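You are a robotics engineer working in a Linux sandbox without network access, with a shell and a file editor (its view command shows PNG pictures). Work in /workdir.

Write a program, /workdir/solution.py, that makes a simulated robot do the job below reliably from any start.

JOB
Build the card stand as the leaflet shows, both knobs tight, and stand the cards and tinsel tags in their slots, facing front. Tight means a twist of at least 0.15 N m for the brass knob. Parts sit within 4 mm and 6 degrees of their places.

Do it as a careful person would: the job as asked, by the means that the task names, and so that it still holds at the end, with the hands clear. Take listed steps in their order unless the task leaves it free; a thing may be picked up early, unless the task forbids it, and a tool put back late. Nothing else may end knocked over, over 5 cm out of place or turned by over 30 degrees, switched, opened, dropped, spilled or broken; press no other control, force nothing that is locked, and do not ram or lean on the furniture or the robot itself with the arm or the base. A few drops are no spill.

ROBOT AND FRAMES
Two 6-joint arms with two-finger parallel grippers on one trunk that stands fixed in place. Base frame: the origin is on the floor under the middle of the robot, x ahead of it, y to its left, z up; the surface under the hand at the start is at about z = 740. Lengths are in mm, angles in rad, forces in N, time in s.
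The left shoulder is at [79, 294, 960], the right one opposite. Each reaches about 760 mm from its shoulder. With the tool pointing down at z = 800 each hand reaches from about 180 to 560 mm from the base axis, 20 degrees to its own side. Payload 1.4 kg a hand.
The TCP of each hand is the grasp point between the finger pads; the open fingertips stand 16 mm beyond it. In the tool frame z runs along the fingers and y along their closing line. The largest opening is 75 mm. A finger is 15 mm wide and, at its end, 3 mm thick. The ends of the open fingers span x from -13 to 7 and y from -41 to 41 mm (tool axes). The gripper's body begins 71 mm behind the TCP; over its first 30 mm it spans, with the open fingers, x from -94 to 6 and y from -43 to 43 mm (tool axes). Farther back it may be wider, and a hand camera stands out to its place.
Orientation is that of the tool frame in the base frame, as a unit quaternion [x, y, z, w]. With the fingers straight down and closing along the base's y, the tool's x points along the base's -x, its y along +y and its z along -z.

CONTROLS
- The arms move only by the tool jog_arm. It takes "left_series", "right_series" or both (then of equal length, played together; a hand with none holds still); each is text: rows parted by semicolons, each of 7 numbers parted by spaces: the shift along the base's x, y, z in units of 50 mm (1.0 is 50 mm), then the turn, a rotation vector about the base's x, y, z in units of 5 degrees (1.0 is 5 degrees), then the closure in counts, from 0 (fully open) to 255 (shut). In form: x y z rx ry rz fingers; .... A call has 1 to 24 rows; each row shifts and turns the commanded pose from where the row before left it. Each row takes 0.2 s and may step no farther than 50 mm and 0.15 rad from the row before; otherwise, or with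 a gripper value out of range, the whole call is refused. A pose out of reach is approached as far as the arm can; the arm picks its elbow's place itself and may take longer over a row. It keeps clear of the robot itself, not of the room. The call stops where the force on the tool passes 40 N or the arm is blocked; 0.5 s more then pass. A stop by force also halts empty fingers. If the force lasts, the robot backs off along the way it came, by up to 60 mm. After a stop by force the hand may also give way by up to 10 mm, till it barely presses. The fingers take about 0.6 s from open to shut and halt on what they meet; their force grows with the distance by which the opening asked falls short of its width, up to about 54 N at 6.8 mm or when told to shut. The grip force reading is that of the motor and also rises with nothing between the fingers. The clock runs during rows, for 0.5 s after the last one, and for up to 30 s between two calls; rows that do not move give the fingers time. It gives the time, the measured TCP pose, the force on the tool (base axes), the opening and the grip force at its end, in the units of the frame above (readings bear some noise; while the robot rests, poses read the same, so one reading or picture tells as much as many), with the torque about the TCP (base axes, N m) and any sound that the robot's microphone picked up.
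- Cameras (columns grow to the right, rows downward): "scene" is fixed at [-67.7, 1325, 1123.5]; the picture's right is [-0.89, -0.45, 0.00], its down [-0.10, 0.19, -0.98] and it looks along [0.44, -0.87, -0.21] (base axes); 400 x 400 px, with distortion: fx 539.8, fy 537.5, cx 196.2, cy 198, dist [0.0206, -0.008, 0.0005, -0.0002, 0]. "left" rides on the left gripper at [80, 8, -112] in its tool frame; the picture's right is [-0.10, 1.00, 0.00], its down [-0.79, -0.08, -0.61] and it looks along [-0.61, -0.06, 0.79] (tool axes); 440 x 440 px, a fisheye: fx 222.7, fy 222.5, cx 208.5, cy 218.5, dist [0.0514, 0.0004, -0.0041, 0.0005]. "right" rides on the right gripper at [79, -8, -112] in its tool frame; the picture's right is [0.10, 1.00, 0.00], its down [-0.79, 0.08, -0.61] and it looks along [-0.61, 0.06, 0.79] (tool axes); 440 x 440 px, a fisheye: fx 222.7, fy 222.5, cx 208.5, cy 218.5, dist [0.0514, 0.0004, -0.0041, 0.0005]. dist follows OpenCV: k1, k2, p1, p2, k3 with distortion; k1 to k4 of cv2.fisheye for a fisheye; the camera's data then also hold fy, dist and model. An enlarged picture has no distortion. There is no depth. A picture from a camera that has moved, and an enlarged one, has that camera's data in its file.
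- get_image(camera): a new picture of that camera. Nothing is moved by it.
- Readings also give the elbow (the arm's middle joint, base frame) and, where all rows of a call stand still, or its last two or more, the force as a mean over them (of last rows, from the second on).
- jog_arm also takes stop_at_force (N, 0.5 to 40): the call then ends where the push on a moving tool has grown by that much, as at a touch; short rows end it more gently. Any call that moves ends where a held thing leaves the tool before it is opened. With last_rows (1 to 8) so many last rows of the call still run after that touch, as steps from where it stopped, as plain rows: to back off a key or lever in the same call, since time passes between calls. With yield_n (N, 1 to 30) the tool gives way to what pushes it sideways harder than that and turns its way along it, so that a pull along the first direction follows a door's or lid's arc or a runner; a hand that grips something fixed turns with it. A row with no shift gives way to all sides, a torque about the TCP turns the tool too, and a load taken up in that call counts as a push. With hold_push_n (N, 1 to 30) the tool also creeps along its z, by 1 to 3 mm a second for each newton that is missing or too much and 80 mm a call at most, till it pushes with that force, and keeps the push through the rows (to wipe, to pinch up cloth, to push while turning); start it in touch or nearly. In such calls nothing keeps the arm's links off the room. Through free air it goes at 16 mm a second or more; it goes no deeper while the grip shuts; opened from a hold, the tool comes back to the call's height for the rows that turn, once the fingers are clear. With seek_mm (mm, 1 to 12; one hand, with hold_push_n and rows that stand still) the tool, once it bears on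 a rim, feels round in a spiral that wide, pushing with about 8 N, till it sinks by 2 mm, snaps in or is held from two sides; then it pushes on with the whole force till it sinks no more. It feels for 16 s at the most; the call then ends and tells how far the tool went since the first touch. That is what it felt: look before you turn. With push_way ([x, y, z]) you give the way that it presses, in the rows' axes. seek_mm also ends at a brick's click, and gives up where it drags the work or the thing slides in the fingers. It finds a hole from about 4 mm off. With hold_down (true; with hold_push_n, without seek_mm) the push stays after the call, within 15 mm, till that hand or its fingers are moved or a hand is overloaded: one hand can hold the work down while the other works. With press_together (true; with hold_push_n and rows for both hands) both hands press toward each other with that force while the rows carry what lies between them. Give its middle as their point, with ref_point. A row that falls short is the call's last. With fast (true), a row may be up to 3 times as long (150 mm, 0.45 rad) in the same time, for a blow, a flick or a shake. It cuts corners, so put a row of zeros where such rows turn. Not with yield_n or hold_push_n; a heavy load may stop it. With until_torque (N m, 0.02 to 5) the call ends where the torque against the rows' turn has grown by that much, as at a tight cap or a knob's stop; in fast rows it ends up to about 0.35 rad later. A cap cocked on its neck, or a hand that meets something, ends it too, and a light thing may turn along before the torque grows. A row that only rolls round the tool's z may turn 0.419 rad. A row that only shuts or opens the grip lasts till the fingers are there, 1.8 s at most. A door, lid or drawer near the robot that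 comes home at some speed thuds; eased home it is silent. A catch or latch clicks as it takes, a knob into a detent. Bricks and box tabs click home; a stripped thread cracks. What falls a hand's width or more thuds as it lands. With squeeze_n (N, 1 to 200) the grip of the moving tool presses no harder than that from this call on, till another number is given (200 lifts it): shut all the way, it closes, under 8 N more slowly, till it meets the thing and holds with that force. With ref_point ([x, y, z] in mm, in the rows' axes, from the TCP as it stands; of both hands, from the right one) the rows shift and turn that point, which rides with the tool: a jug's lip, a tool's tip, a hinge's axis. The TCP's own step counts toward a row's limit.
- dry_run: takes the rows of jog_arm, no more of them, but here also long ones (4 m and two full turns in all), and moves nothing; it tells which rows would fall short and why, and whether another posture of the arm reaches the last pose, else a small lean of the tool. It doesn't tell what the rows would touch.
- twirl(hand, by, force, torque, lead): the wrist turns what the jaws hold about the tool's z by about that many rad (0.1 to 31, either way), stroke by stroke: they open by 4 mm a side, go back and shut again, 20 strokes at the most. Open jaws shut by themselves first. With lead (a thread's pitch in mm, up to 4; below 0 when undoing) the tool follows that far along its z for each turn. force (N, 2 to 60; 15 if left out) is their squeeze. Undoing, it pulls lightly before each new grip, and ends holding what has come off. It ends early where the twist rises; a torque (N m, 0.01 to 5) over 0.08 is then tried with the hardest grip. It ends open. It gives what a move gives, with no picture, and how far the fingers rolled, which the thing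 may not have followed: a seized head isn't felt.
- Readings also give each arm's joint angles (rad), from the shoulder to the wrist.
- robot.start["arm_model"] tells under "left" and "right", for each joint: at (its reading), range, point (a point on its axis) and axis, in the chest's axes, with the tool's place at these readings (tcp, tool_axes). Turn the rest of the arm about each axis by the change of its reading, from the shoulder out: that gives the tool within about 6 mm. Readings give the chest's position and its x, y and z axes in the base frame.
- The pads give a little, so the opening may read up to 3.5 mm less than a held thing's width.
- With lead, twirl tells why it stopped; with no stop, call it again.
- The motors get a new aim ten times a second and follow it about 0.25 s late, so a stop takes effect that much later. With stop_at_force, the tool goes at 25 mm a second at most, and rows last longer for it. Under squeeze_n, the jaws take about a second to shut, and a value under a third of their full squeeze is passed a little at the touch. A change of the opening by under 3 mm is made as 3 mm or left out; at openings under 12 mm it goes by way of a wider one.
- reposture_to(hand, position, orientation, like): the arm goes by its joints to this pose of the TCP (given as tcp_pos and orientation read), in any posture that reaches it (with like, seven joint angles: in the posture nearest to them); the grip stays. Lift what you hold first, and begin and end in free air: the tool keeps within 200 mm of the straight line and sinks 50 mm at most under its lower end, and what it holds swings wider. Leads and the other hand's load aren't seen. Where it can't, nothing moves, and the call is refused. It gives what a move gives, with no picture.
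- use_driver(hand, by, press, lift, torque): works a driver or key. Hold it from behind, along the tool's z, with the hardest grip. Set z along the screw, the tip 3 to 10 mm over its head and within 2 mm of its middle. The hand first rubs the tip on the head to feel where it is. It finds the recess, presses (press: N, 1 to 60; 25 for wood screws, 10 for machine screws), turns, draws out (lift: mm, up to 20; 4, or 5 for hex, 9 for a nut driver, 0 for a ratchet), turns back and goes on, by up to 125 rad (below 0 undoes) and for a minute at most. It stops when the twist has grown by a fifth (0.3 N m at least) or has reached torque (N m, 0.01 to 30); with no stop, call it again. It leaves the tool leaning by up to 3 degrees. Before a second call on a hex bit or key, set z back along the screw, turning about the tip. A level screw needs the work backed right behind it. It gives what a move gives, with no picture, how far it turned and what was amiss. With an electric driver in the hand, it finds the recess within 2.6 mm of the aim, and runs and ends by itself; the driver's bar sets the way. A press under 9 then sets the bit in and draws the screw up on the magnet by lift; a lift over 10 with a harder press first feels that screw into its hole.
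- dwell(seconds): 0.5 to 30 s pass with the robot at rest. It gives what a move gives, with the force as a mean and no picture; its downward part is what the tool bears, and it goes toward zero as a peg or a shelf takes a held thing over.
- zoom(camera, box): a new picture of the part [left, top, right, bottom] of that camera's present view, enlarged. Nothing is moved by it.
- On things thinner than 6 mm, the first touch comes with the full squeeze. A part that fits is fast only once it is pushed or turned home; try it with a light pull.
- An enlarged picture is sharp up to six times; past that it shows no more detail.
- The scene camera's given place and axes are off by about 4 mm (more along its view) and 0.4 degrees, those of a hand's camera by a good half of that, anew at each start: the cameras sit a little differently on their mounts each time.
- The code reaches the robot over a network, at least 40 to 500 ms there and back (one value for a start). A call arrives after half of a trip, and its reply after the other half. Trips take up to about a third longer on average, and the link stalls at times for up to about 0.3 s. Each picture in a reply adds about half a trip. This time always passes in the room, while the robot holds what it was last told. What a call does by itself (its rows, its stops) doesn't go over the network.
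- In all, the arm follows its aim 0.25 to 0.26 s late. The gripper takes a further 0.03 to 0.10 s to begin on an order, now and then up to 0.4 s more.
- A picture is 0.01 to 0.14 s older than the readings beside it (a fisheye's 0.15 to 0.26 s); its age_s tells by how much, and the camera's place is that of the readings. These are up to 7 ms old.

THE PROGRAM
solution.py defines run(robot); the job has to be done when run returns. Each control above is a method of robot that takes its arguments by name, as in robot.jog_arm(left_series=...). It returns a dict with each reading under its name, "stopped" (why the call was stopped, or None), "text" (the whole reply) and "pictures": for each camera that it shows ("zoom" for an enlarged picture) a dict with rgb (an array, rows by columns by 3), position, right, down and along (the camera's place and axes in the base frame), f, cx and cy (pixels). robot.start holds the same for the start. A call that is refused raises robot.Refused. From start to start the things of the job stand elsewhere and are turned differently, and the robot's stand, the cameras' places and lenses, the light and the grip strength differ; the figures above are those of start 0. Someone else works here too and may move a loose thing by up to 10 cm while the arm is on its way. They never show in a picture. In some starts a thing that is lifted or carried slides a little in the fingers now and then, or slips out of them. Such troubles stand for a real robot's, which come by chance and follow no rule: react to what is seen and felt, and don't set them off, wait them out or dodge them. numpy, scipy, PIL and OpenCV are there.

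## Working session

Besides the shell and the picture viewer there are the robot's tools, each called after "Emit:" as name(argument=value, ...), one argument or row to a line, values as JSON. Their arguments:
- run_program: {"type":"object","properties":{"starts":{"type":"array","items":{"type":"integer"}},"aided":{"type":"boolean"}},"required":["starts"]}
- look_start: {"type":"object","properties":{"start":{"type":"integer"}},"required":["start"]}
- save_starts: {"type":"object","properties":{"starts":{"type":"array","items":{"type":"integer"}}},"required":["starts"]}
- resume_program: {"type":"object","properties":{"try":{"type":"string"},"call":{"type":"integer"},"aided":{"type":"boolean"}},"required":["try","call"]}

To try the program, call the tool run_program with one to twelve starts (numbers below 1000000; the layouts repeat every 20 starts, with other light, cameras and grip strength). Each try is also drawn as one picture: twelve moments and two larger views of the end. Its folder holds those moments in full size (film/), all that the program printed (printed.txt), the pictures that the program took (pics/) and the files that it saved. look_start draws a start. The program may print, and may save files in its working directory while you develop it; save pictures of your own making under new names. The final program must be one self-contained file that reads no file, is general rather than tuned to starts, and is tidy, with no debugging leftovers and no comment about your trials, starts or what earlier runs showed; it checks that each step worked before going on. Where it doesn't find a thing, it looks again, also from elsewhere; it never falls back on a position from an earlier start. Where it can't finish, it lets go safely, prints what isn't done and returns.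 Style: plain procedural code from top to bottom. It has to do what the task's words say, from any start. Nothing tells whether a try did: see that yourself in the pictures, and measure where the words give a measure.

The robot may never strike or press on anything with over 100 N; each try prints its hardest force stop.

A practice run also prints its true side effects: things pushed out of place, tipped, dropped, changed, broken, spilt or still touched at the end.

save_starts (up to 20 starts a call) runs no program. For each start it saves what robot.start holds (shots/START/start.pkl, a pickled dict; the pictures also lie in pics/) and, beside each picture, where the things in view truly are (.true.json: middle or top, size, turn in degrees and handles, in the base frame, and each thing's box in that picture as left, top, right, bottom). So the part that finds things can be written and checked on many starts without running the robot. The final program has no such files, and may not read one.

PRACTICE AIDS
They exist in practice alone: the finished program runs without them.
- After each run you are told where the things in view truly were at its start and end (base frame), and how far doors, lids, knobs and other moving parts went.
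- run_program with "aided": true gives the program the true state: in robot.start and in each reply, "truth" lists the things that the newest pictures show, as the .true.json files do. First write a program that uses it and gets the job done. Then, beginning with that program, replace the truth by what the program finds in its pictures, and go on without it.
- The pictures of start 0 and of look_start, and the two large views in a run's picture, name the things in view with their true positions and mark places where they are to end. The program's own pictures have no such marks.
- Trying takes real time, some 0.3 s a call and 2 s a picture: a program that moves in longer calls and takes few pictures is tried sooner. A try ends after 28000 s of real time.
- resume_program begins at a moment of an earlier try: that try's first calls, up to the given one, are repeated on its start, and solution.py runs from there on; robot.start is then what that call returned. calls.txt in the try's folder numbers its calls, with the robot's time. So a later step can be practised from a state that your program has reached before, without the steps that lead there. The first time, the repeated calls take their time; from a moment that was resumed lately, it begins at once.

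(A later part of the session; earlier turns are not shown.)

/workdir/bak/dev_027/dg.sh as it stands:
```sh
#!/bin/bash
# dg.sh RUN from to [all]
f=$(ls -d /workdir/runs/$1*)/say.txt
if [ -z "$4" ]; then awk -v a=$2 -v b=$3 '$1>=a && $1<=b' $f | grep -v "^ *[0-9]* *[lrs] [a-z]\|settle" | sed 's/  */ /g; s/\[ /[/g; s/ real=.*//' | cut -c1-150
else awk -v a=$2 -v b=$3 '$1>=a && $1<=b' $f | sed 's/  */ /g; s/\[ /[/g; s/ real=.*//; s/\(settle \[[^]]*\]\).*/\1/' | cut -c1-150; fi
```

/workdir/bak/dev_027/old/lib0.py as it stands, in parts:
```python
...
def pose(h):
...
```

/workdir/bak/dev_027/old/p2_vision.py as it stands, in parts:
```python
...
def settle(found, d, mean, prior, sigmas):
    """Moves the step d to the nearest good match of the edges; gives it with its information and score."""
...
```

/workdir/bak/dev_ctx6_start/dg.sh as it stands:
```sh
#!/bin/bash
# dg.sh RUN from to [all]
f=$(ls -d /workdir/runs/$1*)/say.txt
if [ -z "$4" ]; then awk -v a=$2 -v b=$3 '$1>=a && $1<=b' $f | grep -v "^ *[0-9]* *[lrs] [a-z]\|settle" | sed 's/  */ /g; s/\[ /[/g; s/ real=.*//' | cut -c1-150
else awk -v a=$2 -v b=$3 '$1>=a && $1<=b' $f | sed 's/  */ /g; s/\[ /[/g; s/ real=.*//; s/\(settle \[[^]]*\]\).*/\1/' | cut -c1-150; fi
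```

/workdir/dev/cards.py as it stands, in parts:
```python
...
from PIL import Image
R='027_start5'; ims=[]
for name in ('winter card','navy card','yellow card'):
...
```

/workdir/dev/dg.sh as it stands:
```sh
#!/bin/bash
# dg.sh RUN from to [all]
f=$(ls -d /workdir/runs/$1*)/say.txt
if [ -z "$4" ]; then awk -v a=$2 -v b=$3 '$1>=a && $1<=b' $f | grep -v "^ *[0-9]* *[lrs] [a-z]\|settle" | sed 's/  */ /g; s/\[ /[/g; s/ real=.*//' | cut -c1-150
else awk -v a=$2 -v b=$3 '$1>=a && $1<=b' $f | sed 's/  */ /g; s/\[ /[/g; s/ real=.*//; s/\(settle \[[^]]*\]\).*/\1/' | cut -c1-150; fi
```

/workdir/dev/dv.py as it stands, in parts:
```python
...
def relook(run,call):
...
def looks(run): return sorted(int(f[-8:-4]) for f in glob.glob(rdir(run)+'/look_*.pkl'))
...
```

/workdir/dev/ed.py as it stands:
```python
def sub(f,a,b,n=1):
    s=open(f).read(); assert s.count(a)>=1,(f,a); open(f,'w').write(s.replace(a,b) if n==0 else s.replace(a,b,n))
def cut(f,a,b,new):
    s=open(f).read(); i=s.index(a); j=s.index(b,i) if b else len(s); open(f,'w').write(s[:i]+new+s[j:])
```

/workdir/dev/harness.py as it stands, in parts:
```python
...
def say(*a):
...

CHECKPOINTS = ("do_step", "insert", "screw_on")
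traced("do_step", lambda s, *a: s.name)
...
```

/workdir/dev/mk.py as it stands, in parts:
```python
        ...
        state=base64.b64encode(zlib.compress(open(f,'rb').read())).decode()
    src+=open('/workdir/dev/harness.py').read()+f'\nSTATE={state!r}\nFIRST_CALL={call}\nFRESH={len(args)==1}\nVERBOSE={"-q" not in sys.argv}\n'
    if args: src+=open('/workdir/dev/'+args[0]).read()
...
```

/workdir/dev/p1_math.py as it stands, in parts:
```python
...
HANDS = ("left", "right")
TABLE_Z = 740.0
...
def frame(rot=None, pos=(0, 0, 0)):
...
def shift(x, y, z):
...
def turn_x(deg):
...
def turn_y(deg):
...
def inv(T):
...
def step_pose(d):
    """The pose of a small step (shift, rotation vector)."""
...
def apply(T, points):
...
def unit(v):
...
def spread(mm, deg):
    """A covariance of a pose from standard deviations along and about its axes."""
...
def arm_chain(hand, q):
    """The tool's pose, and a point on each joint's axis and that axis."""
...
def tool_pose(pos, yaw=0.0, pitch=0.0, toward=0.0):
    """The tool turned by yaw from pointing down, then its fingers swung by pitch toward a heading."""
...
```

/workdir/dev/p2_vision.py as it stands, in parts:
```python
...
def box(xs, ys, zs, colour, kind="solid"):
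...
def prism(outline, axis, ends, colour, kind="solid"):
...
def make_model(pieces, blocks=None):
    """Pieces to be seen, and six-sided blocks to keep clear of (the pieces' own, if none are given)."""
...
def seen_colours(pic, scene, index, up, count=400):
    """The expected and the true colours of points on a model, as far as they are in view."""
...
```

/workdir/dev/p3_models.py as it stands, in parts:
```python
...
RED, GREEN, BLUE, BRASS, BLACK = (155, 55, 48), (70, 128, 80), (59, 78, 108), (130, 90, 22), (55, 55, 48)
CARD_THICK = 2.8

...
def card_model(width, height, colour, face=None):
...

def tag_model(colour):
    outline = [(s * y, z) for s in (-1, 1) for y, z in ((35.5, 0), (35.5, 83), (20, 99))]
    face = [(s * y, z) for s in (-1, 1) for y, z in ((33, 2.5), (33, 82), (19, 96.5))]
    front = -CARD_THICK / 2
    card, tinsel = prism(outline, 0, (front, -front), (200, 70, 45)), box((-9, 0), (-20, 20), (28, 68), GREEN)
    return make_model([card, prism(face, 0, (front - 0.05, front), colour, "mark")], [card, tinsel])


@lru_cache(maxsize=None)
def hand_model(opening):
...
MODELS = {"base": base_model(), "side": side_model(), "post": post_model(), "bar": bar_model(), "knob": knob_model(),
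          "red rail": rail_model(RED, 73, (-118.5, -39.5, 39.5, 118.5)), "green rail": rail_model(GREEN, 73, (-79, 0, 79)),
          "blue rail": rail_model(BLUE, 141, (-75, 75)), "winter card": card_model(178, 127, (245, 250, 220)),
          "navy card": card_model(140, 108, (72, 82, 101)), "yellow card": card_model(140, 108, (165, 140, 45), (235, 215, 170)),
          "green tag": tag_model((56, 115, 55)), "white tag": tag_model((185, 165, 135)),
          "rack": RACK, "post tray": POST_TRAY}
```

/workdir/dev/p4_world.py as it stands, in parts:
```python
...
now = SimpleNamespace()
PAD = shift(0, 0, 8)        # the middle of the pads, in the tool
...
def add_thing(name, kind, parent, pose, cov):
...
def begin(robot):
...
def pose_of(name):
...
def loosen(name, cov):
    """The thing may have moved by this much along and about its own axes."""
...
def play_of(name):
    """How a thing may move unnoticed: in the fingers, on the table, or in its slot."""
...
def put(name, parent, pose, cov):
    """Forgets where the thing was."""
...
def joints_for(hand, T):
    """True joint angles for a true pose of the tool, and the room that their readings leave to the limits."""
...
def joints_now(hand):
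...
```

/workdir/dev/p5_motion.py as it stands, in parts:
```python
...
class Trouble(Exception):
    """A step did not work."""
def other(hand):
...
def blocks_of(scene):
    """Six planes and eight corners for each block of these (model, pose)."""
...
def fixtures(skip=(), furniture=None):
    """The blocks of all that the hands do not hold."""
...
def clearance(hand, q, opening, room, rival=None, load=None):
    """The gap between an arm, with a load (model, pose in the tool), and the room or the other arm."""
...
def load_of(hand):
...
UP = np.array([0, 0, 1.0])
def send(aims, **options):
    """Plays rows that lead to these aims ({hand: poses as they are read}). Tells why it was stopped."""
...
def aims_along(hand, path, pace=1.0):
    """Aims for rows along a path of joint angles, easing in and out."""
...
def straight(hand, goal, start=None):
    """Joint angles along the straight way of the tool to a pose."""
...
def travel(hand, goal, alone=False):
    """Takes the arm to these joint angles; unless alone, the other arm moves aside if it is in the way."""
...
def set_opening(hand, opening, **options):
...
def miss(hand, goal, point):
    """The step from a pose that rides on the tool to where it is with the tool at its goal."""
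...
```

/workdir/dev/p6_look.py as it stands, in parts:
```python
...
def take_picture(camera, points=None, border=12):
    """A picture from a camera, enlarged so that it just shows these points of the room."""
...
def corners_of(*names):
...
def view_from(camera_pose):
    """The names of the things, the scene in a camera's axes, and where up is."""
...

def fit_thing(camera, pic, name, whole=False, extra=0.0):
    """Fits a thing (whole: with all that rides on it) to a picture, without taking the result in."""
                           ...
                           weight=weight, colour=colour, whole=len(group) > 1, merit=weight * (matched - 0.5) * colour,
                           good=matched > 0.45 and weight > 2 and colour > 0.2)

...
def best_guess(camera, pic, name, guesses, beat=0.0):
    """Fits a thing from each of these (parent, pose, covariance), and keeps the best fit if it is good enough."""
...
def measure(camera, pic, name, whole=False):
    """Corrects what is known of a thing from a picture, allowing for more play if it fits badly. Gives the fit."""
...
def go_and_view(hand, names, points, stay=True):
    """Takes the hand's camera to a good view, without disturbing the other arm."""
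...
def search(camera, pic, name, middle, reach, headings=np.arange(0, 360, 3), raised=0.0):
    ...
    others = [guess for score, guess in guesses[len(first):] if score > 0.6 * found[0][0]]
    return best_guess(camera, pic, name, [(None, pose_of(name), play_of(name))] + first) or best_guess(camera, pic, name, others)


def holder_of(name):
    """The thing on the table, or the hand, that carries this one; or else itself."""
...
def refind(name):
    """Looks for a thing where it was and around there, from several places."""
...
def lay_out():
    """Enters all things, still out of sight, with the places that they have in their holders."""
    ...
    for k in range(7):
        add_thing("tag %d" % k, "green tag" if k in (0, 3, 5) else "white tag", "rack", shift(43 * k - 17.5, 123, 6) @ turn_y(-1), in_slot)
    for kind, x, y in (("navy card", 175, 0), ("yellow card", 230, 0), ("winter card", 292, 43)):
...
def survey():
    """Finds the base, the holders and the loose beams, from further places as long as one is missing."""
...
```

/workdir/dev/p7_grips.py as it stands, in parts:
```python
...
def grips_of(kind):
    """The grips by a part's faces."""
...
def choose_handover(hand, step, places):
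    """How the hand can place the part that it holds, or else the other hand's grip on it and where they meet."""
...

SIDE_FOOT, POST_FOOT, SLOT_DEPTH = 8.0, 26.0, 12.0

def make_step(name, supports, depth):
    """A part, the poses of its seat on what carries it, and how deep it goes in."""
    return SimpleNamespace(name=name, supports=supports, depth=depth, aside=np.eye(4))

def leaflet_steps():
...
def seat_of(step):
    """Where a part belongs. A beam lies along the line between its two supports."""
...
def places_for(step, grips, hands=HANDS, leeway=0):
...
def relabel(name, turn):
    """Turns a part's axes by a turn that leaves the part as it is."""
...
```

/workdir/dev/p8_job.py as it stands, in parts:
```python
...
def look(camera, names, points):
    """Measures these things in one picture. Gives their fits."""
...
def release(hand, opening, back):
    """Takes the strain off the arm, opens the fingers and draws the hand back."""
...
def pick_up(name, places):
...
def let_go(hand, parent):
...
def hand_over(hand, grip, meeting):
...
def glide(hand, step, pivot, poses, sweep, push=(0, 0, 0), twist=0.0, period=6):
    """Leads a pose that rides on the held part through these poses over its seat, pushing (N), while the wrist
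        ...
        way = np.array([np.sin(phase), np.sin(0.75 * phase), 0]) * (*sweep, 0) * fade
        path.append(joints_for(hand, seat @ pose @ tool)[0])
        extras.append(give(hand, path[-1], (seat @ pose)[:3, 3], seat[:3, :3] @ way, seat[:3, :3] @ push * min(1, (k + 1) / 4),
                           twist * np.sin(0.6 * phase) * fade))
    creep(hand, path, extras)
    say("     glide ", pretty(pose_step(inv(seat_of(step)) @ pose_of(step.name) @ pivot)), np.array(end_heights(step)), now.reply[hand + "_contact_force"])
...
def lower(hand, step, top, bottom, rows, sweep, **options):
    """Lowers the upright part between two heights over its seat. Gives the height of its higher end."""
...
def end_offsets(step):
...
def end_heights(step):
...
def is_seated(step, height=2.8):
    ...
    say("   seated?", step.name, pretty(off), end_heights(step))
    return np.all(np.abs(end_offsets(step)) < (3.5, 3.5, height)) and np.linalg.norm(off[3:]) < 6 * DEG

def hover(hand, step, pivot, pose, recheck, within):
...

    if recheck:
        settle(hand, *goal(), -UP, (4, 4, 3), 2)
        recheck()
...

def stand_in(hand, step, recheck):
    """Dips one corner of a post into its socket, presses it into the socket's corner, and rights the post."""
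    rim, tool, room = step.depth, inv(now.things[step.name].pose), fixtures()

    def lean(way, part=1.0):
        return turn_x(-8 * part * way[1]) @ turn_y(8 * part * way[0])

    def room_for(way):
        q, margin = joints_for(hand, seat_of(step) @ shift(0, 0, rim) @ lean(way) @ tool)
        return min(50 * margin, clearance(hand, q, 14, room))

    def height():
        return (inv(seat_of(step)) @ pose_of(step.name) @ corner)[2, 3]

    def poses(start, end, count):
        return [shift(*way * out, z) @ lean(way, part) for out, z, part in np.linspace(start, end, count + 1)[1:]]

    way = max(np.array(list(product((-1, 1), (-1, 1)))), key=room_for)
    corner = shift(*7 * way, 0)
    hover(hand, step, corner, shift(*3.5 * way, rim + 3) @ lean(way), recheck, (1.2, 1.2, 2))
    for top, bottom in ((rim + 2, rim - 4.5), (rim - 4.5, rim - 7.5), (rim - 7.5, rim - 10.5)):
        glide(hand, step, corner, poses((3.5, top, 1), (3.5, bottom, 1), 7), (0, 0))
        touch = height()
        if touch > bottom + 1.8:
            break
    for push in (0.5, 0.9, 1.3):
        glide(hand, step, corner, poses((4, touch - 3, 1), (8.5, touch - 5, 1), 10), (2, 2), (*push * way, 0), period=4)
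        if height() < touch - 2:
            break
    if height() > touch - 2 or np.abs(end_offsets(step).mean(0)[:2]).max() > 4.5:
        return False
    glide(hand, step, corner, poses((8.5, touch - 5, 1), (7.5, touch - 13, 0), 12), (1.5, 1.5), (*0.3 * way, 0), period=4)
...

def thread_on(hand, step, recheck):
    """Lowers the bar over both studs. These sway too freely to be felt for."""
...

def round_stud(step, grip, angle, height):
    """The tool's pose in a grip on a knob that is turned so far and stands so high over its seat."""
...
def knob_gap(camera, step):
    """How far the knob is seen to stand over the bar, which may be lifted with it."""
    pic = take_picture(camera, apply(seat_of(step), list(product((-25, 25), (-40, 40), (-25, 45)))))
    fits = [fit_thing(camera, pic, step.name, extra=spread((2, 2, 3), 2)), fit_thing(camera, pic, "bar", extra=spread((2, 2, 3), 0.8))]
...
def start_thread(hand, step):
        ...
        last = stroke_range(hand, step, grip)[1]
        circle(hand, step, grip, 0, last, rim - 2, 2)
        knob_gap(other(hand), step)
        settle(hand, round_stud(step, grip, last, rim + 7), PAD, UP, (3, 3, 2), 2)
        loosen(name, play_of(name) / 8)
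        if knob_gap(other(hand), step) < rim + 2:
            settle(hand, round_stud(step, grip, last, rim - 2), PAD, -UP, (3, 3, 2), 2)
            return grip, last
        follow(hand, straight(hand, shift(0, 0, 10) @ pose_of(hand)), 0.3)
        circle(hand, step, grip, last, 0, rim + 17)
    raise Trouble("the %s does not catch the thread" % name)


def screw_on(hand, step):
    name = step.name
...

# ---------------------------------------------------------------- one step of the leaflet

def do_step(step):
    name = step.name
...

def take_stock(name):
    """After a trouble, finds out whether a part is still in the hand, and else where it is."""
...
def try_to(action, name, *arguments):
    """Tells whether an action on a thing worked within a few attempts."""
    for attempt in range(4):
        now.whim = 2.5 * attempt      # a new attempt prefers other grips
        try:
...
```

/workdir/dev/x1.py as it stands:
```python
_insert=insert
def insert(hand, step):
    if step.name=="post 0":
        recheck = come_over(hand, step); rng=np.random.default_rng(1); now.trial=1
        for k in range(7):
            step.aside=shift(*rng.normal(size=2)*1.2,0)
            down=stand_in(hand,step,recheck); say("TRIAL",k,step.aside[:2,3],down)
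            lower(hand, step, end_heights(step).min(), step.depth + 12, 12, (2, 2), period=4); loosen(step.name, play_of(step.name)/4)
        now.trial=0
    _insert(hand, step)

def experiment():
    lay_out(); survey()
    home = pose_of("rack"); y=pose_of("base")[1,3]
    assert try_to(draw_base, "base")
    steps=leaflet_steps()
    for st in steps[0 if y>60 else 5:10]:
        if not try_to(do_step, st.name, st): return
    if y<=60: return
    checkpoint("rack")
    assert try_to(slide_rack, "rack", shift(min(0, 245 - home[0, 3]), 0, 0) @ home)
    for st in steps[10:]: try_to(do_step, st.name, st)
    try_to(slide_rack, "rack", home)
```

```bash
cd /workdir/dev && python3 - <<'E'
from ed import *
M,L,G,J='p3_models.py','p6_look.py','p7_grips.py','p8_job.py'
cut(M,'def tag_model','@lru_cache','''def tag_model(colour):
    outline = [(s * y, z) for s in (-1, 1) for y, z in ((35.2, 0), (35.2, 83), (20, 99))]
    face = [(s * y, z) for s in (-1, 1) for y, z in ((33.6, 1.5), (33.6, 82.3), (19.3, 97.5))]
    front = -CARD_THICK / 2
    card, tinsel = prism(outline, 0, (front, -front), (205, 52, 34)), box((-9, front), (-18, 18), (32, 72), (125, 115, 45), "rough")
    return make_model([card, prism(face, 0, (front - 0.05, front), colour, "mark"), tinsel], [card, tinsel])


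''')
sub(M,'tag_model((56, 115, 55)), "white tag": tag_model((185, 165, 135))','tag_model((38, 125, 58)), "white tag": tag_model((215, 180, 145))')
sub(M,'card_model(140, 108, (72, 82, 101))','card_model(140, 108, (200, 190, 160), (60, 68, 90))')
sub(G,'8.0, 26.0, 12.0','8.0, 26.0, 13.5')
sub(G,'aside=np.eye(4))','aside=np.eye(4), push=np.zeros(3), hand=None)')
sub(L,'''    return best_guess(camera, pic, name, [(None, pose_of(name), play_of(name))] + first) or best_guess(camera, pic, name, others)
''','''    here = fit_thing(camera, pic, name, whole=True)
    beat = here.good * here.merit * (1.3 if now.things[name].parent else 0.99)
    return best_guess(camera, pic, name, first, beat) or best_guess(camera, pic, name, others, beat) or here.good and measure(
        camera, pic, name, whole=True)
''')
sub(L,'''add_thing("tag %d" % k, "green tag" if k in (0, 3, 5) else "white tag", "rack",''','''add_thing("tag %d" % k, "white tag", "rack",''')
open(L,'a').write('''

def sort_tags():
    """Tells the three green tags from the white ones by the colour of their faces."""
    tags, greenness = ["tag %d" % k for k in range(7)], {}
    for attempt, name in enumerate(tags * 3):
        if name in greenness:
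            continue
        go_and_view("right", [name], corners_of(*tags[tags.index(name):][:4]), False)
        pic = take_picture("right")
        measure("right", pic, "rack", whole=True)
        names, scene, up = view_from(pose_of("right camera"))
        for tag in tags:
            expected, seen = seen_colours(pic, scene, names.index(tag), up, 1000)
            face = seen[expected[:, 2] > 0.6 * expected[:, 0]] + 10
            if len(face) > (150 if attempt < len(tags) else 50) and tag not in greenness:
                greenness[tag] = np.median(face[:, 1] / face[:, 0])
    say("   greenness", {k[-1]: round(float(v), 2) for k, v in greenness.items()})
    if len(greenness) < len(tags):
        raise Trouble("cannot see all tags")
    for tag in sorted(tags, key=greenness.get)[-3:]:
        now.things[tag].kind = "green tag"
''')
sub(J,'''seat[:3, :3] @ way, seat[:3, :3] @ push * min(1, (k + 1) / 4),
                           twist * np.sin(0.6 * phase) * fade))
''','''seat[:3, :3] @ way, seat[:3, :3] @ force, twist * np.sin(0.6 * phase) * fade))
    step.push = np.array(push)
''')
sub(J,'''        path.append(joints_for(hand, seat @ pose @ tool)[0])
''','''        force = step.push + (push - step.push) * min(1, (k + 1) / 4)
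        path.append(joints_for(hand, seat @ pose @ tool)[0])
''')
sub(J,'''    if recheck:
        settle(hand, *goal(), -UP, (4, 4, 3), 2)''','''    step.push = np.zeros(3)
    if recheck:
        settle(hand, *goal(), -UP, (4, 4, 3), 2)''')
sub(J,'(3.5, 3.5, height)','(4, 6, height)')
cut(J,'def stand_in','def thread_on','''def stand_in(hand, step, recheck):
    """Dips one corner of a post into its socket, presses it into the socket's corner, and rights the post.
    A push toward the wrist swings the foot down into the socket rather than out of it."""
    rim, tool, room = step.depth, inv(now.things[step.name].pose), fixtures()
    wrist = unit(apply(inv(seat_of(step)), arm_chain(hand, joints_now(hand))[1][4]))[:2]

    def lean(way, part=1.0):
        return turn_x(-8 * part * way[1]) @ turn_y(8 * part * way[0])

    def merit(way):
        q, margin = joints_for(hand, seat_of(step) @ shift(0, 0, rim) @ lean(way) @ tool)
        return min(100 * margin, 2 * clearance(hand, q, 14, room), 10) + 5 * way @ wrist + now.rng.random()

    def poses(start, end, count):
        return [shift(*way * out, z) @ lean(way, part) for out, z, part in np.linspace(start, end, count + 1)[1:]]

    way = max(np.array(list(product((-1, 1), (-1, 1)))), key=merit)
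    corner = shift(*7 * way, 0)
    hover(hand, step, corner, shift(*2.5 * way, rim + 3) @ lean(way), recheck, (1.2, 1.2, 2))
    glide(hand, step, corner, poses((2.5, rim + 2, 1), (2.5, rim - 5, 1), 8), (0, 0))
    glide(hand, step, corner, poses((3, rim - 5, 1), (9, rim - 8, 1), 12), (2, 2), (*0.6 * way, -0.7), period=4)
    if np.abs(end_offsets(step).mean(0)[:2]).max() > 7:
        return False
    glide(hand, step, corner, poses((9, rim - 8, 1), (7.5, rim - 13, -0.1), 18), (1.5, 1.5), (*0.45 * way, -0.7), 40, 4)
    if end_heights(step).max() > rim - 7.5 or np.abs(end_offsets(step).mean(0)[:2]).max() > 8:
        return False
    if not getattr(now, "trial", 0): lower(hand, step, rim - 13, -1.5, 12, (1.5, 1.5), period=4)
    return True


''')
sub(J,'''            settle(hand, round_stud(step, grip, last, rim - 2), PAD, -UP, (3, 3, 2), 2)
            return grip, last
''','''            settle(hand, round_stud(step, grip, last, rim - 2), PAD, -UP, (3, 3, 2), 2)
            put(name, step.supports[0][0], step.supports[0][1] @ shift(0, 0, rim - 2), spread((1, 1, 1.5), 2))
            step.hand, step.grip = hand, shift(0, 0, 14.5) @ frame(grip[:3, :3]) @ inv(PAD)
            now.arms[hand].held = None
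            return release(hand, 44, shift(0, 0, -45))
''')
sub(J,'''        circle(hand, step, grip, 0, last, rim - 2, 2)
        knob_gap(other(hand), step)
''','''        circle(hand, step, grip, 0, last, rim - 2, 2)
''')
cut(J,'def screw_on','# ---------------------------------------------------------------- one step','''def tighten(step):
    """Screws the knob down stroke by stroke in a light grip. Once it bears on the bar, the hardest grip turns it
    in short steps till the twist is well over the one asked for."""
    name, hand, grip = step.name, step.hand, step.grip
    first, last = stroke_range(hand, step, grip)
    say("range", first, last, grip[:3, 2])
    now.arms[hand].opening, angle, twist, gap = 44, 0, 0.0, step.depth
    travel(hand, joints_for(hand, round_stud(step, grip, 0, 1) @ shift(0, 0, -45))[0])
    go_and_view(other(hand), [name, "bar"], corners_of(name))
    for camera in (hand, other(hand)):
        look(camera, ["bar", name], corners_of(name) * (1, 1, 1) + (0, 0, -5))
    settle(hand, round_stud(step, grip, 0, 1), PAD, grip[:3, 2], (2, 2, 2), 3, straight(hand, round_stud(step, grip, 0, 1)))
    try:
        for stroke in range(45):
            set_opening(hand, 42)
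            circle(hand, step, grip, angle, first, 1)
            if stroke % 3 == 0 or twist > 0.18:
                gap = np.nan_to_num(knob_gap(other(hand), step), nan=gap - 0.5)
                now.things[name].pose[2, 3] = step.supports[0][1][2, 3] + np.clip(gap, 0, step.depth)
            goal, firm = round_stud(step, grip, first, 1), twist > 0.18 or gap < 0.3
            if np.linalg.norm(miss(hand, goal, PAD)[:3]) > 2.5:
                settle(hand, goal, PAD, -UP, (2, 2, 2), 2)
            set_opening(hand, 0, squeeze_n=200 if firm else 15)
            if now.reply[hand + "_width"] < 18:
                raise Trouble("the %s is not on its stud" % name)
            angle, twists = first, []
            for end in np.linspace(first, last, 12 if firm else 2)[1:]:
                twists.append(circle(hand, step, grip, angle, end, 1, 1.5))
                angle, twist = end, np.mean(twists[-3:])
                if len(twists) > 2 and twist > FIRM_TWIST:
                    break
            if firm and gap < 2.5 and twist > LEAST_TWIST:
                return
        raise Trouble("the %s does not get tight" % name)
    finally:
        send({hand: aims_along(hand, [joints_now(hand)])[-1:]}, squeeze_n=200)
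        release(hand, 44, shift(0, 0, -45))


''')
sub(J,'corners_of(name) * (1, 1, 1) + (0, 0, -5))','apply(seat_of(step), list(product((-25, 25), (-40, 40), (-25, 45)))))')
sub(J,'''def round_stud''','''LEAST_TWIST, FIRM_TWIST = 0.3, 0.42       # as read, with about 0.08 N m of the joints' friction


def round_stud''')
cut(J,'def do_step','def take_stock','''def fit_part(step):
    name = step.name
    places = places_for(step, grips_of(now.things[name].kind))
    hand = now.things[name].parent if now.things[name].parent in HANDS else pick_up(name, places)
    for _ in range(4):
        place, grip, meeting = choose_handover(hand, step, places)
        if place:
            relabel(name, inv(place.twin))
            return (start_thread if now.things[name].kind == "knob" else insert)(hand, step)
        hand = hand_over(hand, grip, meeting)
    raise Trouble("no way to place the " + name)


def do_step(step):
    thing = now.things[step.name]
    if thing.kind == "knob":
        if holder_of(step.name) != "base":
            fit_part(step)
        tighten(step)
    elif holder_of(step.name) != "base" or not is_seated(step):
        fit_part(step)


def confirm(step):
    """Looks at a card once more, and puts it back if it has left its slot."""
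    refind(step.name)
    do_step(step)


def set_down(hand):
    """Lays the held part on a free spot of the table, as low as the grip allows."""
    name, load, room, spots = now.arms[hand].held, load_of(hand), fixtures(furniture=now.furniture[1:]), []
    for _ in range(3000):
        toward = now.rng.uniform(-90, 90)
        tool = tool_pose(now.rng.uniform((200, -500, 0), (520, 500, 0)), toward + now.rng.uniform(-120, 120), now.rng.uniform(0, 80), toward)
        corners = blocks_of([(load[0], tool @ load[1])])[:, 6:, 2]
        tool[2, 3] = TABLE_Z + 4 - min(corners.min(), blocks_of([(hand_model(60), tool)])[:, 6:, 2].min())
        spots.append((corners.mean() + tool[2, 3], tool))
    for _, tool in sorted(spots, key=lambda spot: spot[0]):
        (q, margin), (over, over_margin) = joints_for(hand, tool), joints_for(hand, shift(0, 0, 30) @ tool)
        if min(margin, over_margin) > 0.1 and clearance(hand, q, 50, room, None, load) > 25:
            travel(hand, over)
            settle(hand, tool, PAD, -UP, (4, 4, 2), 2, straight(hand, tool))
            let_go(hand, None)
            return loosen(name, spread(15, 15))
    raise Trouble("no free spot for the " + name)


''')
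sub(J,'for attempt in range(4):\n        now.whim = 2.5 * attempt ','for attempt in range(6):\n        now.whim = 2.5 * min(attempt, 3)')
open('p9_run.py','w').write('''

# ---------------------------------------------------------------- the job

def build(undone):
    """Follows the leaflet, striking each step off the list when it has worked."""
    survey()
    sort_tags()
    steps = leaflet_steps()
    frame_steps, card_steps = steps[:10], steps[10:]
    undone[:] = [step.name for step in steps]
    try_to(draw_base, "base")
    for step in frame_steps:
        if not try_to(do_step, step.name, step):
            return
        undone.remove(step.name)
    home = pose_of("rack")
    try_to(slide_rack, "rack", shift(min(0, 245 - home[0, 3]), 0, 0) @ home)
    for step in card_steps:
        if not try_to(do_step, step.name, step):
            break
        undone.remove(step.name)
    else:
        undone += [step.name for step in card_steps if not try_to(confirm, step.name, step)]
    clear_hands()
    if not try_to(slide_rack, "rack", home):
        undone.append("putting the rack back")


def clear_hands():
    for hand in HANDS:
        if now.arms[hand].held:
            try_to(set_down, now.arms[hand].held, hand)


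def run(robot):
    begin(robot)
    lay_out()
    undone = ["the whole stand"]
    try:
        build(undone)
    except (Trouble, robot.Refused) as trouble:
        print(trouble)
    clear_hands()
    for hand in HANDS:
        try_to(park, "base", hand)
    print("Not done: " + ", ".join(undone) if undone else "The stand is built and all cards and tags are in.")
''')
sub('harness.py','CHECKPOINTS = ("do_step", "insert", "screw_on")','CHECKPOINTS = ("do_step", "insert", "tighten")\ntraced("tighten", lambda s: s.name)')
open('x1.py','w').write('''_insert=insert
def insert(hand, step):
    if step.name=="post 0":
        recheck = come_over(hand, step); rng=np.random.default_rng(1); now.trial=1
        for k in range(6):
            step.aside=shift(*rng.normal(size=2)*1.2,0)
            down=stand_in(hand,step,recheck if k%2==0 else None); say("TRIAL",k,step.aside[:2,3],down)
            lower(hand, step, end_heights(step).min(), step.depth + 12, 12, (2, 2), period=4); loosen(step.name, play_of(step.name)/4)
        now.trial=0
    _insert(hand, step)

def experiment():
    lay_out(); survey(); sort_tags()
    assert try_to(draw_base, "base")
    steps=leaflet_steps()
    for st in steps[5:9]:
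        if not try_to(do_step, st.name, st): return
    hand,grip=st.hand,st.grip
    settle(hand, round_stud(st, grip, -30, 1), PAD, grip[:3, 2], (2, 2, 2), 3, straight(hand, round_stud(st, grip, -30, 1)))
    set_opening(hand,0); say("UNDO")
    for a in range(-30,10,2): circle(hand, st, grip, a, a+2, 1, 0)
''')
E
cat > t.py <<'E'
from dv import *
R='027_start5'
for call,name in ((740,'tag 0'),(764,'tag 0'),(772,'tag 0'),(809,'tag 3'),(851,'tag 1'),(922,'tag 1'),(1007,'tag 2'),(1039,'tag 4'),(683,'navy card'),(706,'navy card'),(707,'navy card'),(718,'navy card')):
    if call not in looks(R): continue
    cam,pic=relook(R,call)
    f=fit_thing(cam,pic,name,extra=spread(2,1))
    names,scene,up=view_from(pose_of(cam+' camera')); i=names.index(name); scene[i]=scene[i][0],scene[i][1]@step_pose(f.step)
    e,s=seen_colours(pic,scene,i,up,3000)
    u,c=np.unique((e/20).round(),axis=0,return_counts=True)
    print(call,name,'m%.2f c%.2f'%(f.matched,f.colour),[(e[((e/20).round()==x).all(1)].mean(0).round(),np.median(s[((e/20).round()==x).all(1)],0).round()) for x in u[np.argsort(-c)[:2]]] if 'navy' in name else '')
E
python3 t.py | sed 's/array//g; s/\.,/,/g; s/\.\]/]/g; s/, dtype=float32//g; s/  */ /g' | cut -c1-200; grep -n "^def make_model" -A22 p2_vision.py | grep -n "rough\|mark"
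```

```text
740 tag 0 m0.90 c0.50 
764 tag 0 m0.91 c0.24 
772 tag 0 m0.89 c0.25 
809 tag 3 m0.89 c0.32 
851 tag 1 m0.91 c0.58 
922 tag 1 m0.85 c0.55 
1007 tag 2 m0.97 c0.41 
1039 tag 4 m0.85 c0.51 
706 navy card m0.70 c0.52 [(([200, 190, 160]), ([ 84, 85, 103])), (([39, 44, 59]), ([66, 72, 87]))]
707 navy card m0.61 c0.54 [(([39, 44, 59]), ([46, 59, 81])), (([138, 131, 110]), ([128, 126, 111]))]
718 navy card m0.86 c0.53 [(([39, 44, 59]), ([45, 58, 81])), (([200, 190, 160]), ([141, 145, 138]))]
6:36-              for p in blocks or pieces if p["kind"] != "mark"]
```

```bash
cd /workdir/dev && cat > t.py <<'E'
from dv import *
R='027_start5'; name='navy card'
ms=[card_model(140, 108, (72, 82, 101)),card_model(140, 108, (200, 190, 160), (60, 68, 90)),card_model(140, 108, (200, 190, 160), (70, 85, 120))]
for call in looks(R):
    if not 680<call<719: continue
    cam,pic=relook(R,call); o=[]
    for m in ms:
        MODELS[name]=m; f=fit_thing(cam,pic,name,extra=spread(1,.5)); o.append('m%.2f w%2.0f c%.2f %s'%(f.matched,f.weight,f.colour,f.step[:3].round(1)))
    print(call,cam[0],' | '.join(o))
E
python3 t.py | sed 's/  */ /g'
```

```text
682 r m0.94 w14 c0.50 [-0.2 0.3 0.2] | m0.99 w26 c0.41 [ 0.3 0.2 -0.1] | m0.99 w26 c0.41 [ 0.3 0.2 -0.1]
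690 r m0.98 w13 c0.75 [-0.4 2.2 -0.4] | m0.67 w24 c0.29 [-0.3 2.1 0. ] | m0.67 w24 c0.29 [-0.3 2.1 0. ]
691 l m0.92 w11 c0.57 [ 0.3 0. -0.9] | m0.80 w17 c0.53 [ 0.5 2. -0.7] | m0.80 w17 c0.52 [ 0.5 1.9 -0.7]
701 l m0.84 w10 c0.68 [ 0.4 -0.2 -0. ] | m0.74 w15 c0.46 [-0.9 -0.1 -0.5] | m0.64 w15 c0.47 [-0.9 0.2 -0.6]
702 r m0.99 w12 c0.55 [-0.5 1.9 -0.9] | m0.99 w35 c0.55 [-0.8 1.2 -0.8] | m0.99 w35 c0.56 [-0.8 1.2 -0.8]
703 r m0.98 w 8 c0.53 [ 0.1 0.1 -0. ] | m0.97 w25 c0.55 [-0. -0.5 0.1] | m0.98 w25 c0.55 [-0. -0.5 0.1]
704 r m0.98 w 8 c0.54 [ 0.2 -0. 0.2] | m0.98 w25 c0.55 [ 0.1 -0.6 0.3] | m0.99 w25 c0.56 [ 0.1 -0.6 0.3]
706 l m0.86 w12 c0.68 [ 0.5 0.3 -0.3] | m0.76 w18 c0.51 [-0.8 -0. -0.1] | m0.76 w18 c0.50 [-0.9 -0.1 -0. ]
707 r m0.69 w 8 c0.52 [-0.3 0.4 -0.4] | m0.73 w26 c0.54 [-0.3 -0. -0.1] | m0.72 w26 c0.58 [-0.3 0. 0. ]
713 l m0.86 w 7 c0.70 [ 0.3 0.7 -0.3] | m0.71 w12 c0.44 [-0.9 0. -0.1] | m0.67 w12 c0.43 [-1.1 -0.1 -0.1]
714 r m0.96 w 9 c0.51 [ 0.1 -0.4 0.1] | m0.94 w26 c0.50 [-0.2 -1.1 0.4] | m0.94 w26 c0.55 [-0.2 -1. 0.4]
718 r m0.96 w13 c0.51 [-0.2 0.2 -0.3] | m0.86 w33 c0.53 [-0.3 -0.5 -0. ] | m0.86 w33 c0.58 [-0.3 -0.5 -0. ]
```

```bash
cd /workdir/dev && cat > t.py <<'E'
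import dv
from dv import *
R='027_start5'
for name,calls,mk in (('navy card',(682,690,691,701,706,713),lambda:card_model(140, 108, (200, 190, 160), (60, 68, 90))),('yellow card',(720,),lambda:card_model(140, 108, (165, 140, 45), (235, 215, 170))),('tag 0',(740,748,753),lambda:tag_model((38,125,58))),('winter card',(653,654,655),lambda:card_model(178, 127, (245, 250, 220)))):
  for call in calls:
    if call not in looks(R): continue
    cam,pic=relook(R,call); o=[]
    for t in (1.2,1.6,2.0,2.4,2.8):
        dv.CARD_THICK=t
        MODELS[now.things[name].kind]=mk(); f=fit_thing(cam,pic,name,extra=spread(1,.5)); o.append('%.2f w%2.0f %.1f'%(f.matched,f.weight,f.step[0]))
    print(name[:4],call,cam[0],' | '.join(o))
E
python3 t.py | sed 's/  */ /g'; python3 - <<'E'
import pickle
L=pickle.load(open('/workdir/runs/027_start5/log.pkl','rb'))
print([(c,r['left_width'],r['right_width']) for c,n,k,r in L if c in (660,665,708,711,757,792,830) and 'left_width' in r])
E
```

```text
navy 682 r 0.85 w26 -0.2 | 0.87 w26 -0.3 | 0.98 w26 0.1 | 0.99 w26 0.1 | 0.99 w26 0.3
navy 690 r 0.76 w21 0.6 | 0.73 w24 0.2 | 0.73 w24 0.0 | 0.81 w21 -0.1 | 0.67 w24 -0.3
navy 691 l 0.83 w16 0.3 | 0.83 w17 0.2 | 0.82 w17 0.5 | 0.83 w17 0.5 | 0.80 w17 0.5
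navy 701 l 0.87 w15 -1.6 | 0.88 w15 -1.5 | 0.82 w14 -1.3 | 0.78 w15 -1.1 | 0.74 w15 -0.9
navy 706 l 0.87 w17 -1.5 | 0.81 w18 -1.3 | 0.77 w18 -1.1 | 0.75 w18 -0.9 | 0.76 w18 -0.8
navy 713 l 0.85 w12 -1.2 | 0.85 w12 -1.1 | 0.85 w12 -1.0 | 0.77 w12 -1.0 | 0.71 w12 -0.9
yell 720 r 0.62 w24 2.6 | 0.73 w25 3.2 | 0.77 w25 3.4 | 0.78 w25 3.6 | 0.80 w25 3.6
tag 740 l 0.64 w18 -1.8 | 0.85 w19 -1.7 | 0.86 w28 -1.7 | 0.86 w28 -1.5 | 0.89 w19 -0.9
tag 748 l 0.76 w10 -0.1 | 0.84 w11 -0.2 | 0.87 w11 -0.3 | 0.93 w11 -0.5 | 0.92 w11 -0.6
tag 753 l 0.73 w12 0.2 | 0.76 w13 0.2 | 0.81 w13 0.1 | 0.88 w13 0.1 | 0.90 w13 -0.0
wint 653 l 0.76 w13 0.7 | 0.91 w14 0.8 | 0.98 w14 0.8 | 1.00 w13 0.9 | 1.00 w13 1.2
wint 654 r 0.89 w 6 0.8 | 0.84 w 7 0.9 | 0.86 w 7 -0.9 | 0.96 w16 0.1 | 0.93 w16 -1.3
[(660, 18.5, 1.3), (708, 1.3, 18.5), (711, 1.3, 18.5), (757, 1.3, 22.4), (792, 14.5, 1.3), (830, 14.5, 1.3)]
```

```bash
cd /workdir/dev && python3 - <<'E'
from ed import *
sub('p3_models.py','CARD_THICK = 2.8','CARD_THICK = 2.3')
sub('p6_look.py','good=matched > 0.45 and weight > 2 and colour > 0.2)','good=matched > 0.45 and weight > 2 and colour > (0.1 if is_card(name) else 0.2))')
sub('p6_look.py','def fit_thing(','''def is_card(name):
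    return now.things[name].kind.endswith(("card", "tag"))


def fit_thing(''')
E
python3 mk.py x1.py; python3 -m pyflakes ../solution.py 2>&1 | head
```

```text
2296 lines
python3.13: No module named pyflakes
```

Emit:
run_program(
  starts=[22,9,14],
  aided=true,
)

```text
start 22: the program ran to its end; ended at 754 s after 332 calls; force stops 0; side effects: share knob0 is still touched; picture: runs/028_start22/film.png
truly, at the start (base frame, mm): stand base middle [552.0, -75.0, 768.0], turned -93.0 degrees; stepped side middle [393.0, -438.0, 804.0], turned -90.0 degrees; stepped side middle [473.0, -438.0, 804.0], turned -90.0 degrees; red rail middle [520.0, 253.0, 770.0], turned 11.0 degrees; green rail middle [493.0, 442.0, 759.0], turned 159.0 degrees; blue rail middle [530.0, 202.0, 770.0], turned 11.0 degrees; post middle [357.0, 4.0, 753.0], turned 95.0 degrees; post middle [401.0, 8.0, 753.0], turned 95.0 degrees; top bar middle [510.0, 304.0, 767.0], turned 11.0 degrees; tinsel tag middle [413.0, -315.0, 795.0], turned -90.0 degrees; tinsel tag middle [456.0, -315.0, 795.0], turned -90.0 degrees; tinsel tag middle [542.0, -315.0, 795.0], turned -90.0 degrees; tinsel tag middle [628.0, -315.0, 795.0], turned -90.0 degrees; tinsel tag middle [370.0, -315.0, 795.0], turned -90.0 degrees; tinsel tag middle [499.0, -315.0, 795.0], turned -90.0 degrees; tinsel tag middle [585.0, -315.0, 795.0], turned -90.0 degrees
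truly, at the end (base frame, mm): stand base middle [492.0, -76.0, 768.0], turned -90.0 degrees; stepped side middle [393.0, -438.0, 804.0], turned -90.0 degrees; stepped side middle [473.0, -438.0, 804.0], turned -90.0 degrees; red rail middle [520.0, 253.0, 770.0], turned 11.0 degrees; green rail middle [493.0, 442.0, 759.0], turned 159.0 degrees; blue rail middle [530.0, 202.0, 770.0], turned 11.0 degrees; post middle [558.0, 72.0, 865.0], turned 0.0 degrees; post middle [558.0, -224.0, 865.0], turned -90.0 degrees; top bar middle [558.0, -75.0, 946.0], turned -90.0 degrees; tinsel tag middle [413.0, -315.0, 795.0], turned -90.0 degrees; tinsel tag middle [456.0, -315.0, 795.0], turned -90.0 degrees; tinsel tag middle [542.0, -315.0, 795.0], turned -90.0 degrees; tinsel tag middle [628.0, -315.0, 795.0], turned -90.0 degrees; tinsel tag middle [370.0, -315.0, 795.0], turned -90.0 degrees; tinsel tag middle [499.0, -315.0, 795.0], turned -90.0 degrees; tinsel tag middle [585.0, -315.0, 795.0], turned -90.0 degrees
knob 0: the knob 0 does not catch the thread
knob 0: no way to place the knob 0
knob 0: no way to place the knob 0
knob 0: no way to place the knob 0
knob 0: no way to place the knob 0
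knob 0: no way to place the knob 0

start 9: the program ran to its end; ended at 393 s after 174 calls; force stops 0; side effects: none; picture: runs/028_start9/film.png
truly, at the start (base frame, mm): stand base middle [436.0, 119.0, 768.0], turned -86.0 degrees; stepped side middle [243.0, -280.0, 804.0], turned -90.0 degrees; stepped side middle [323.0, -280.0, 804.0], turned -90.0 degrees; red rail middle [378.0, 399.0, 770.0], turned 0.0 degrees; green rail middle [393.0, 564.0, 753.0], turned 1.0 degrees; blue rail middle [378.0, 347.0, 770.0], turned 0.0 degrees; post middle [209.0, 163.0, 753.0], turned 88.0 degrees; post middle [253.0, 161.0, 753.0], turned 88.0 degrees; top bar middle [378.0, 451.0, 767.0], turned 0.0 degrees; tinsel tag middle [264.0, -157.0, 795.0], turned -90.0 degrees; tinsel tag middle [306.0, -157.0, 795.0], turned -90.0 degrees; tinsel tag middle [392.0, -157.0, 795.0], turned -90.0 degrees; tinsel tag middle [478.0, -157.0, 795.0], turned -90.0 degrees; tinsel tag middle [220.0, -157.0, 795.0], turned -90.0 degrees; tinsel tag middle [350.0, -157.0, 795.0], turned -90.0 degrees; tinsel tag middle [435.0, -157.0, 795.0], turned -90.0 degrees
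truly, at the end (base frame, mm): stand base middle [436.0, 119.0, 768.0], turned -86.0 degrees; stepped side middle [243.0, -280.0, 804.0], turned -90.0 degrees; stepped side middle [323.0, -280.0, 804.0], turned -90.0 degrees; red rail middle [378.0, 399.0, 770.0], turned 0.0 degrees; green rail middle [393.0, 564.0, 753.0], turned 1.0 degrees; blue rail middle [378.0, 347.0, 770.0], turned 0.0 degrees; post middle [490.0, 272.0, 865.0], turned 94.0 degrees; post middle [513.0, -23.0, 865.0], turned -86.0 degrees; top bar middle [501.0, 125.0, 946.0], turned -85.0 degrees; tinsel tag middle [264.0, -157.0, 795.0], turned -90.0 degrees; tinsel tag middle [306.0, -157.0, 795.0], turned -90.0 degrees; tinsel tag middle [392.0, -157.0, 795.0], turned -90.0 degrees; tinsel tag middle [220.0, -157.0, 795.0], turned -90.0 degrees; tinsel tag middle [350.0, -157.0, 795.0], turned -90.0 degrees; tinsel tag middle [435.0, -157.0, 795.0], turned -90.0 degrees; layered card middle [416.0, -280.0, 800.0], turned -90.0 degrees
knob 0: no grip on the knob 0
knob 0: no grip on the knob 0
knob 0: no grip on the knob 0
knob 0: no grip on the knob 0
knob 0: no grip on the knob 0
knob 0: no grip on the knob 0

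start 14: the program ran to its end; ended at 1167 s after 477 calls; force stops 0; side effects: none; picture: runs/028_start14/film.png
truly, at the start (base frame, mm): stand base middle [596.0, -41.0, 768.0], turned -93.0 degrees; stepped side middle [393.0, -436.0, 804.0], turned -89.0 degrees; stepped side middle [473.0, -435.0, 804.0], turned -89.0 degrees; red rail middle [539.0, 252.0, 770.0], turned 2.0 degrees; green rail middle [519.0, 386.0, 765.0], turned 21.0 degrees; blue rail middle [541.0, 200.0, 770.0], turned 2.0 degrees; post middle [375.0, 15.0, 753.0], turned 95.0 degrees; post middle [419.0, 19.0, 753.0], turned 95.0 degrees; top bar middle [537.0, 304.0, 767.0], turned 2.0 degrees; tinsel tag middle [412.0, -312.0, 795.0], turned -89.0 degrees; tinsel tag middle [455.0, -312.0, 795.0], turned -89.0 degrees; tinsel tag middle [541.0, -311.0, 795.0], turned -89.0 degrees; tinsel tag middle [626.0, -310.0, 795.0], turned -89.0 degrees; tinsel tag middle [369.0, -313.0, 795.0], turned -89.0 degrees; tinsel tag middle [498.0, -312.0, 795.0], turned -89.0 degrees; tinsel tag middle [584.0, -311.0, 795.0], turned -89.0 degrees
truly, at the end (base frame, mm): stand base middle [502.0, -33.0, 768.0], turned -92.0 degrees; stepped side middle [393.0, -436.0, 804.0], turned -89.0 degrees; stepped side middle [473.0, -435.0, 804.0], turned -89.0 degrees; red rail middle [539.0, 252.0, 770.0], turned 2.0 degrees; green rail middle [519.0, 386.0, 765.0], turned 21.0 degrees; blue rail middle [541.0, 200.0, 770.0], turned 2.0 degrees; post middle [574.0, 113.0, 865.0], turned -2.0 degrees; post middle [563.0, -184.0, 865.0], turned -2.0 degrees; top bar middle [569.0, -36.0, 946.0], turned 88.0 degrees; tinsel tag middle [412.0, -312.0, 795.0], turned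 -89.0 degrees; tinsel tag middle [455.0, -312.0, 795.0], turned -89.0 degrees; tinsel tag middle [541.0, -311.0, 795.0], turned -89.0 degrees; tinsel tag middle [626.0, -310.0, 795.0], turned -89.0 degrees; tinsel tag middle [369.0, -313.0, 795.0], turned -89.0 degrees; tinsel tag middle [498.0, -312.0, 795.0], turned -89.0 degrees; tinsel tag middle [584.0, -311.0, 795.0], turned -89.0 degrees
knob 0: the knob 0 is not on its stud
knob 0: the knob 0 is not on its stud
knob 0: the knob 0 is not on its stud
knob 0: the knob 0 is not on its stud
knob 0: the knob 0 is not on its stud
knob 0: the knob 0 is not on its stud
```

```bash
cd /workdir/dev; for r in 028_start22 028_start9 028_start14; do echo $r; ./dg.sh $r 0 999 | grep "TRIAL\|greenn\|close_on\|==" | cut -c1-100 | sed 's/TRIAL \([0-9]\) .*\] /T\1 /' | tr '\n' ';' | cut -c1-900; echo; done; ./dg.sh 028_start22 200 332 | grep "gap\|glide\|doubt" | cut -c1-90 | tail -30
```

```text
028_start22
 12 greenness {'0': 3.67, '1': 0.9, '2': 0.89, '3': 1.41, '4': 0.8, '5': 3.84, '6': 0.96}; 37 == do_step post 0 t=65; 40 close_on left post 0 pad [0. 7. 110.] z [0. -1. -0.3]; 63 T0 True; 68 T1 False; 75 T2 False; 80 T3 True; 88 T4 True; 94 T5 False; 95 == insert left post 0 t=230; 117 == do_step post 1 t=274; 120 close_on left post 1 pad [0. 7. 110.] z [0. -1. 0.]; 124 == insert left post 1 t=293; 148 == do_step bar t=346; 152 close_on left bar pad [0. 0. 8.1] z [0. 0. -1.]; 161 close_on right bar pad [0. -30. 10.] z [-1. -0. -0.]; 166 == insert right bar t=394; 186 == do_step knob 0 t=433; 189 close_on left knob 0 pad [0. 0. 14.5] z [0. -0.7 -0.7]; 323 == do_step knob 0 t=745; 326 == do_step knob 0 t=749; 328 == do_step knob 0 t=749; 330 == do_step knob 0 t=749; 332 == do_step knob 0 t=749; 332 == end t=749;

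028_start9
 14 greenness {'1': 0.8, '2': 0.83, '3': 2.68, '4': 0.81, '5': 3.14, '6': 0.88, '0': 0.77}; 14 == do_step post 0 t=19; 17 close_on right post 0 pad [0. 9. 150.] z [0. -1. -0.]; 27 close_on left post 0 pad [0. 0. 80.] z [0. 0.5 -0.9]; 46 T0 False; 53 T1 False; 61 T2 True; 67 T3 True; 74 T4 True; 80 T5 True; 81 == insert left post 0 t=194; 101 == do_step post 1 t=232; 105 close_on left post 1 pad [0. 7. 110.] z [0. -1. 0.]; 109 == insert left post 1 t=256; 133 == do_step bar t=304; 137 close_on left bar pad [0. 0. 8.1] z [0. 0.5 -0.9]; 142 == insert left bar t=326; 168 == do_step knob 0 t=382; 170 == do_step knob 0 t=388; 171 == do_step knob 0 t=388; 172 == do_step knob 0 t=388; 173 == do_step knob 0 t=388; 174 == do_step knob 0 t=388; 174 == end t=388;

028_start14
 12 greenness {'0': 3.59, '1': 0.88, '2': 0.88, '3': 1.61, '4': 0.93, '5': 3.49, '6': 0.9}; 38 == do_step post 0 t=71; 41 close_on left post 0 pad [0. 7. 110.] z [0. -1. -0.3]; 57 T0 False; 64 T1 False; 72 T2 False; 78 T3 True; 86 T4 False; 91 T5 False; 92 == insert left post 0 t=229; 146 == do_step post 1 t=367; 149 close_on left post 1 pad [0. 7. 110.] z [0. -1. 0.]; 153 == insert left post 1 t=387; 173 == do_step bar t=428; 178 close_on left bar pad [0. -60. 8.1] z [0. 0.3 -1. ]; 187 close_on right bar pad [0. 0. 10.] z [1. -0.3 -0. ]; 192 == insert right bar t=482; 242 == do_step knob 0 t=606; 245 close_on left knob 0 pad [0. 0. 14.5] z [0. -0.7 -0.7]; 272 == tighten knob 0 t=677; 316 == do_step knob 0 t=785; 316 == tighten knob 0 t=785; 340 == do_step knob 0 t=838; 340 == tighten knob 0 t=838; 357 == do_step knob 0 t=872; 357 == tighten knob 0 t=872; 381 == do_step knob 0 t=926; 381

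 203 glide [1.6 -1.1 11.8 | -0.6 -0.9 0.2] [11.9 11.7] [3.9, -1.4, 2.7]
 206 gap [2. 148.5 11.1] ['m0.00 w0.0', 'm0.94 w21.5'] [0.5 0. 0.6]
 210 glide [2.0 -1.0 11.9 | -0.5 -1.0 0.2] [12. 11.8] [3.9, -1.7, 3.7]
 213 gap [-0.1 148.2 10.6] ['m0.00 w0.0', 'm0.97 w21.5'] [0.6 0. 0.6]
 222 glide [1.4 -1.2 11.4 | -0.4 -0.5 -0.1] [11.5 11.3] [3.0, -1.6, 3.7]
 225 gap [2.4 147.3 9.3] ['m0.00 w0.0', 'm0.98 w21.4'] [-0.9 1.4 0.7]
 231 glide [1.8 -0.5 11.3 | -0.5 -1.2 -0.2] [11.4 11.2] [3.6, -1.9, 4.0]
 234 gap [0.7 146.2 9.7] ['m0.00 w0.0', 'm0.99 w21.4'] [-1.1 1.3 0.3]
 243 glide [1.2 -1.1 11.6 | -0.5 -1.0 -0.2] [11.7 11.5] [4.2, -2.6, 4.6]
 246 gap [1.5 146.3 10.6] ['m0.00 w0.0', 'm0.97 w21.4'] [-1. 1.3 -0.1]
 252 glide [2.8 -2.1 11.6 | -0.6 -1.3 0.0] [11.8 11.5] [4.2, -2.8, 4.2]
 255 gap [3.8 146.4 10.9] ['m0.00 w0.0', 'm0.98 w21.4'] [-1.1 1.5 -0.2]
 263 glide [1.9 0.2 11.5 | -0.6 -1.3 0.0] [11.6 11.3] [0.0, 0.5, 2.6]
 266 gap [3.1 146.5 12.3] ['m0.00 w0.0', 'm0.93 w21.4'] [0.5 0.1 -0.3]
 270 glide [-0.9 -0.9 11.0 | -0.5 -0.9 0.1] [11.1 10.9] [0.0, 1.0, 1.6]
 273 gap [1. 145. 12.2] ['m0.00 w0.0', 'm0.93 w21.4'] [0.4 0.1 -0.6]
 282 glide [3.9 0.6 11.7 | -0.3 -0.5 0.2] [11.8 11.6] [4.9, -2.8, 3.9]
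 286 gap [1.6 145.4 7.4] ['m0.00 w0.0', 'm0.97 w21.4'] [-1. 1.4 0.1]
 292 glide [-2.5 2.6 10.3 | 0.3 -0.4 0.0] [10.2 10.4] [3.1, -1.5, 4.7]
 296 gap [2.6 146.3 8.5] ['m0.00 w0.0', 'm0.89 w21.4'] [-0.8 1.4 0.6]
 306 glide [4.4 -3.2 13.7 | -0.5 -1.3 -0.1] [13.8 13.6] [4.0, -1.9, 4.1]
 309 gap [1.5 149.5 9.9] ['m0.00 w0.0', 'm0.95 w21.4'] [-0.4 0.8 -0.2]
 315 glide [3.1 0.5 13.1 | -0.4 -0.9 0.1] [13.1 13. ] [2.5, -0.7, 3.1]
 318 gap [2. 147.9 10.5] ['m0.00 w0.0', 'm0.97 w21.4'] [0.4 0.4 -0.1]
```

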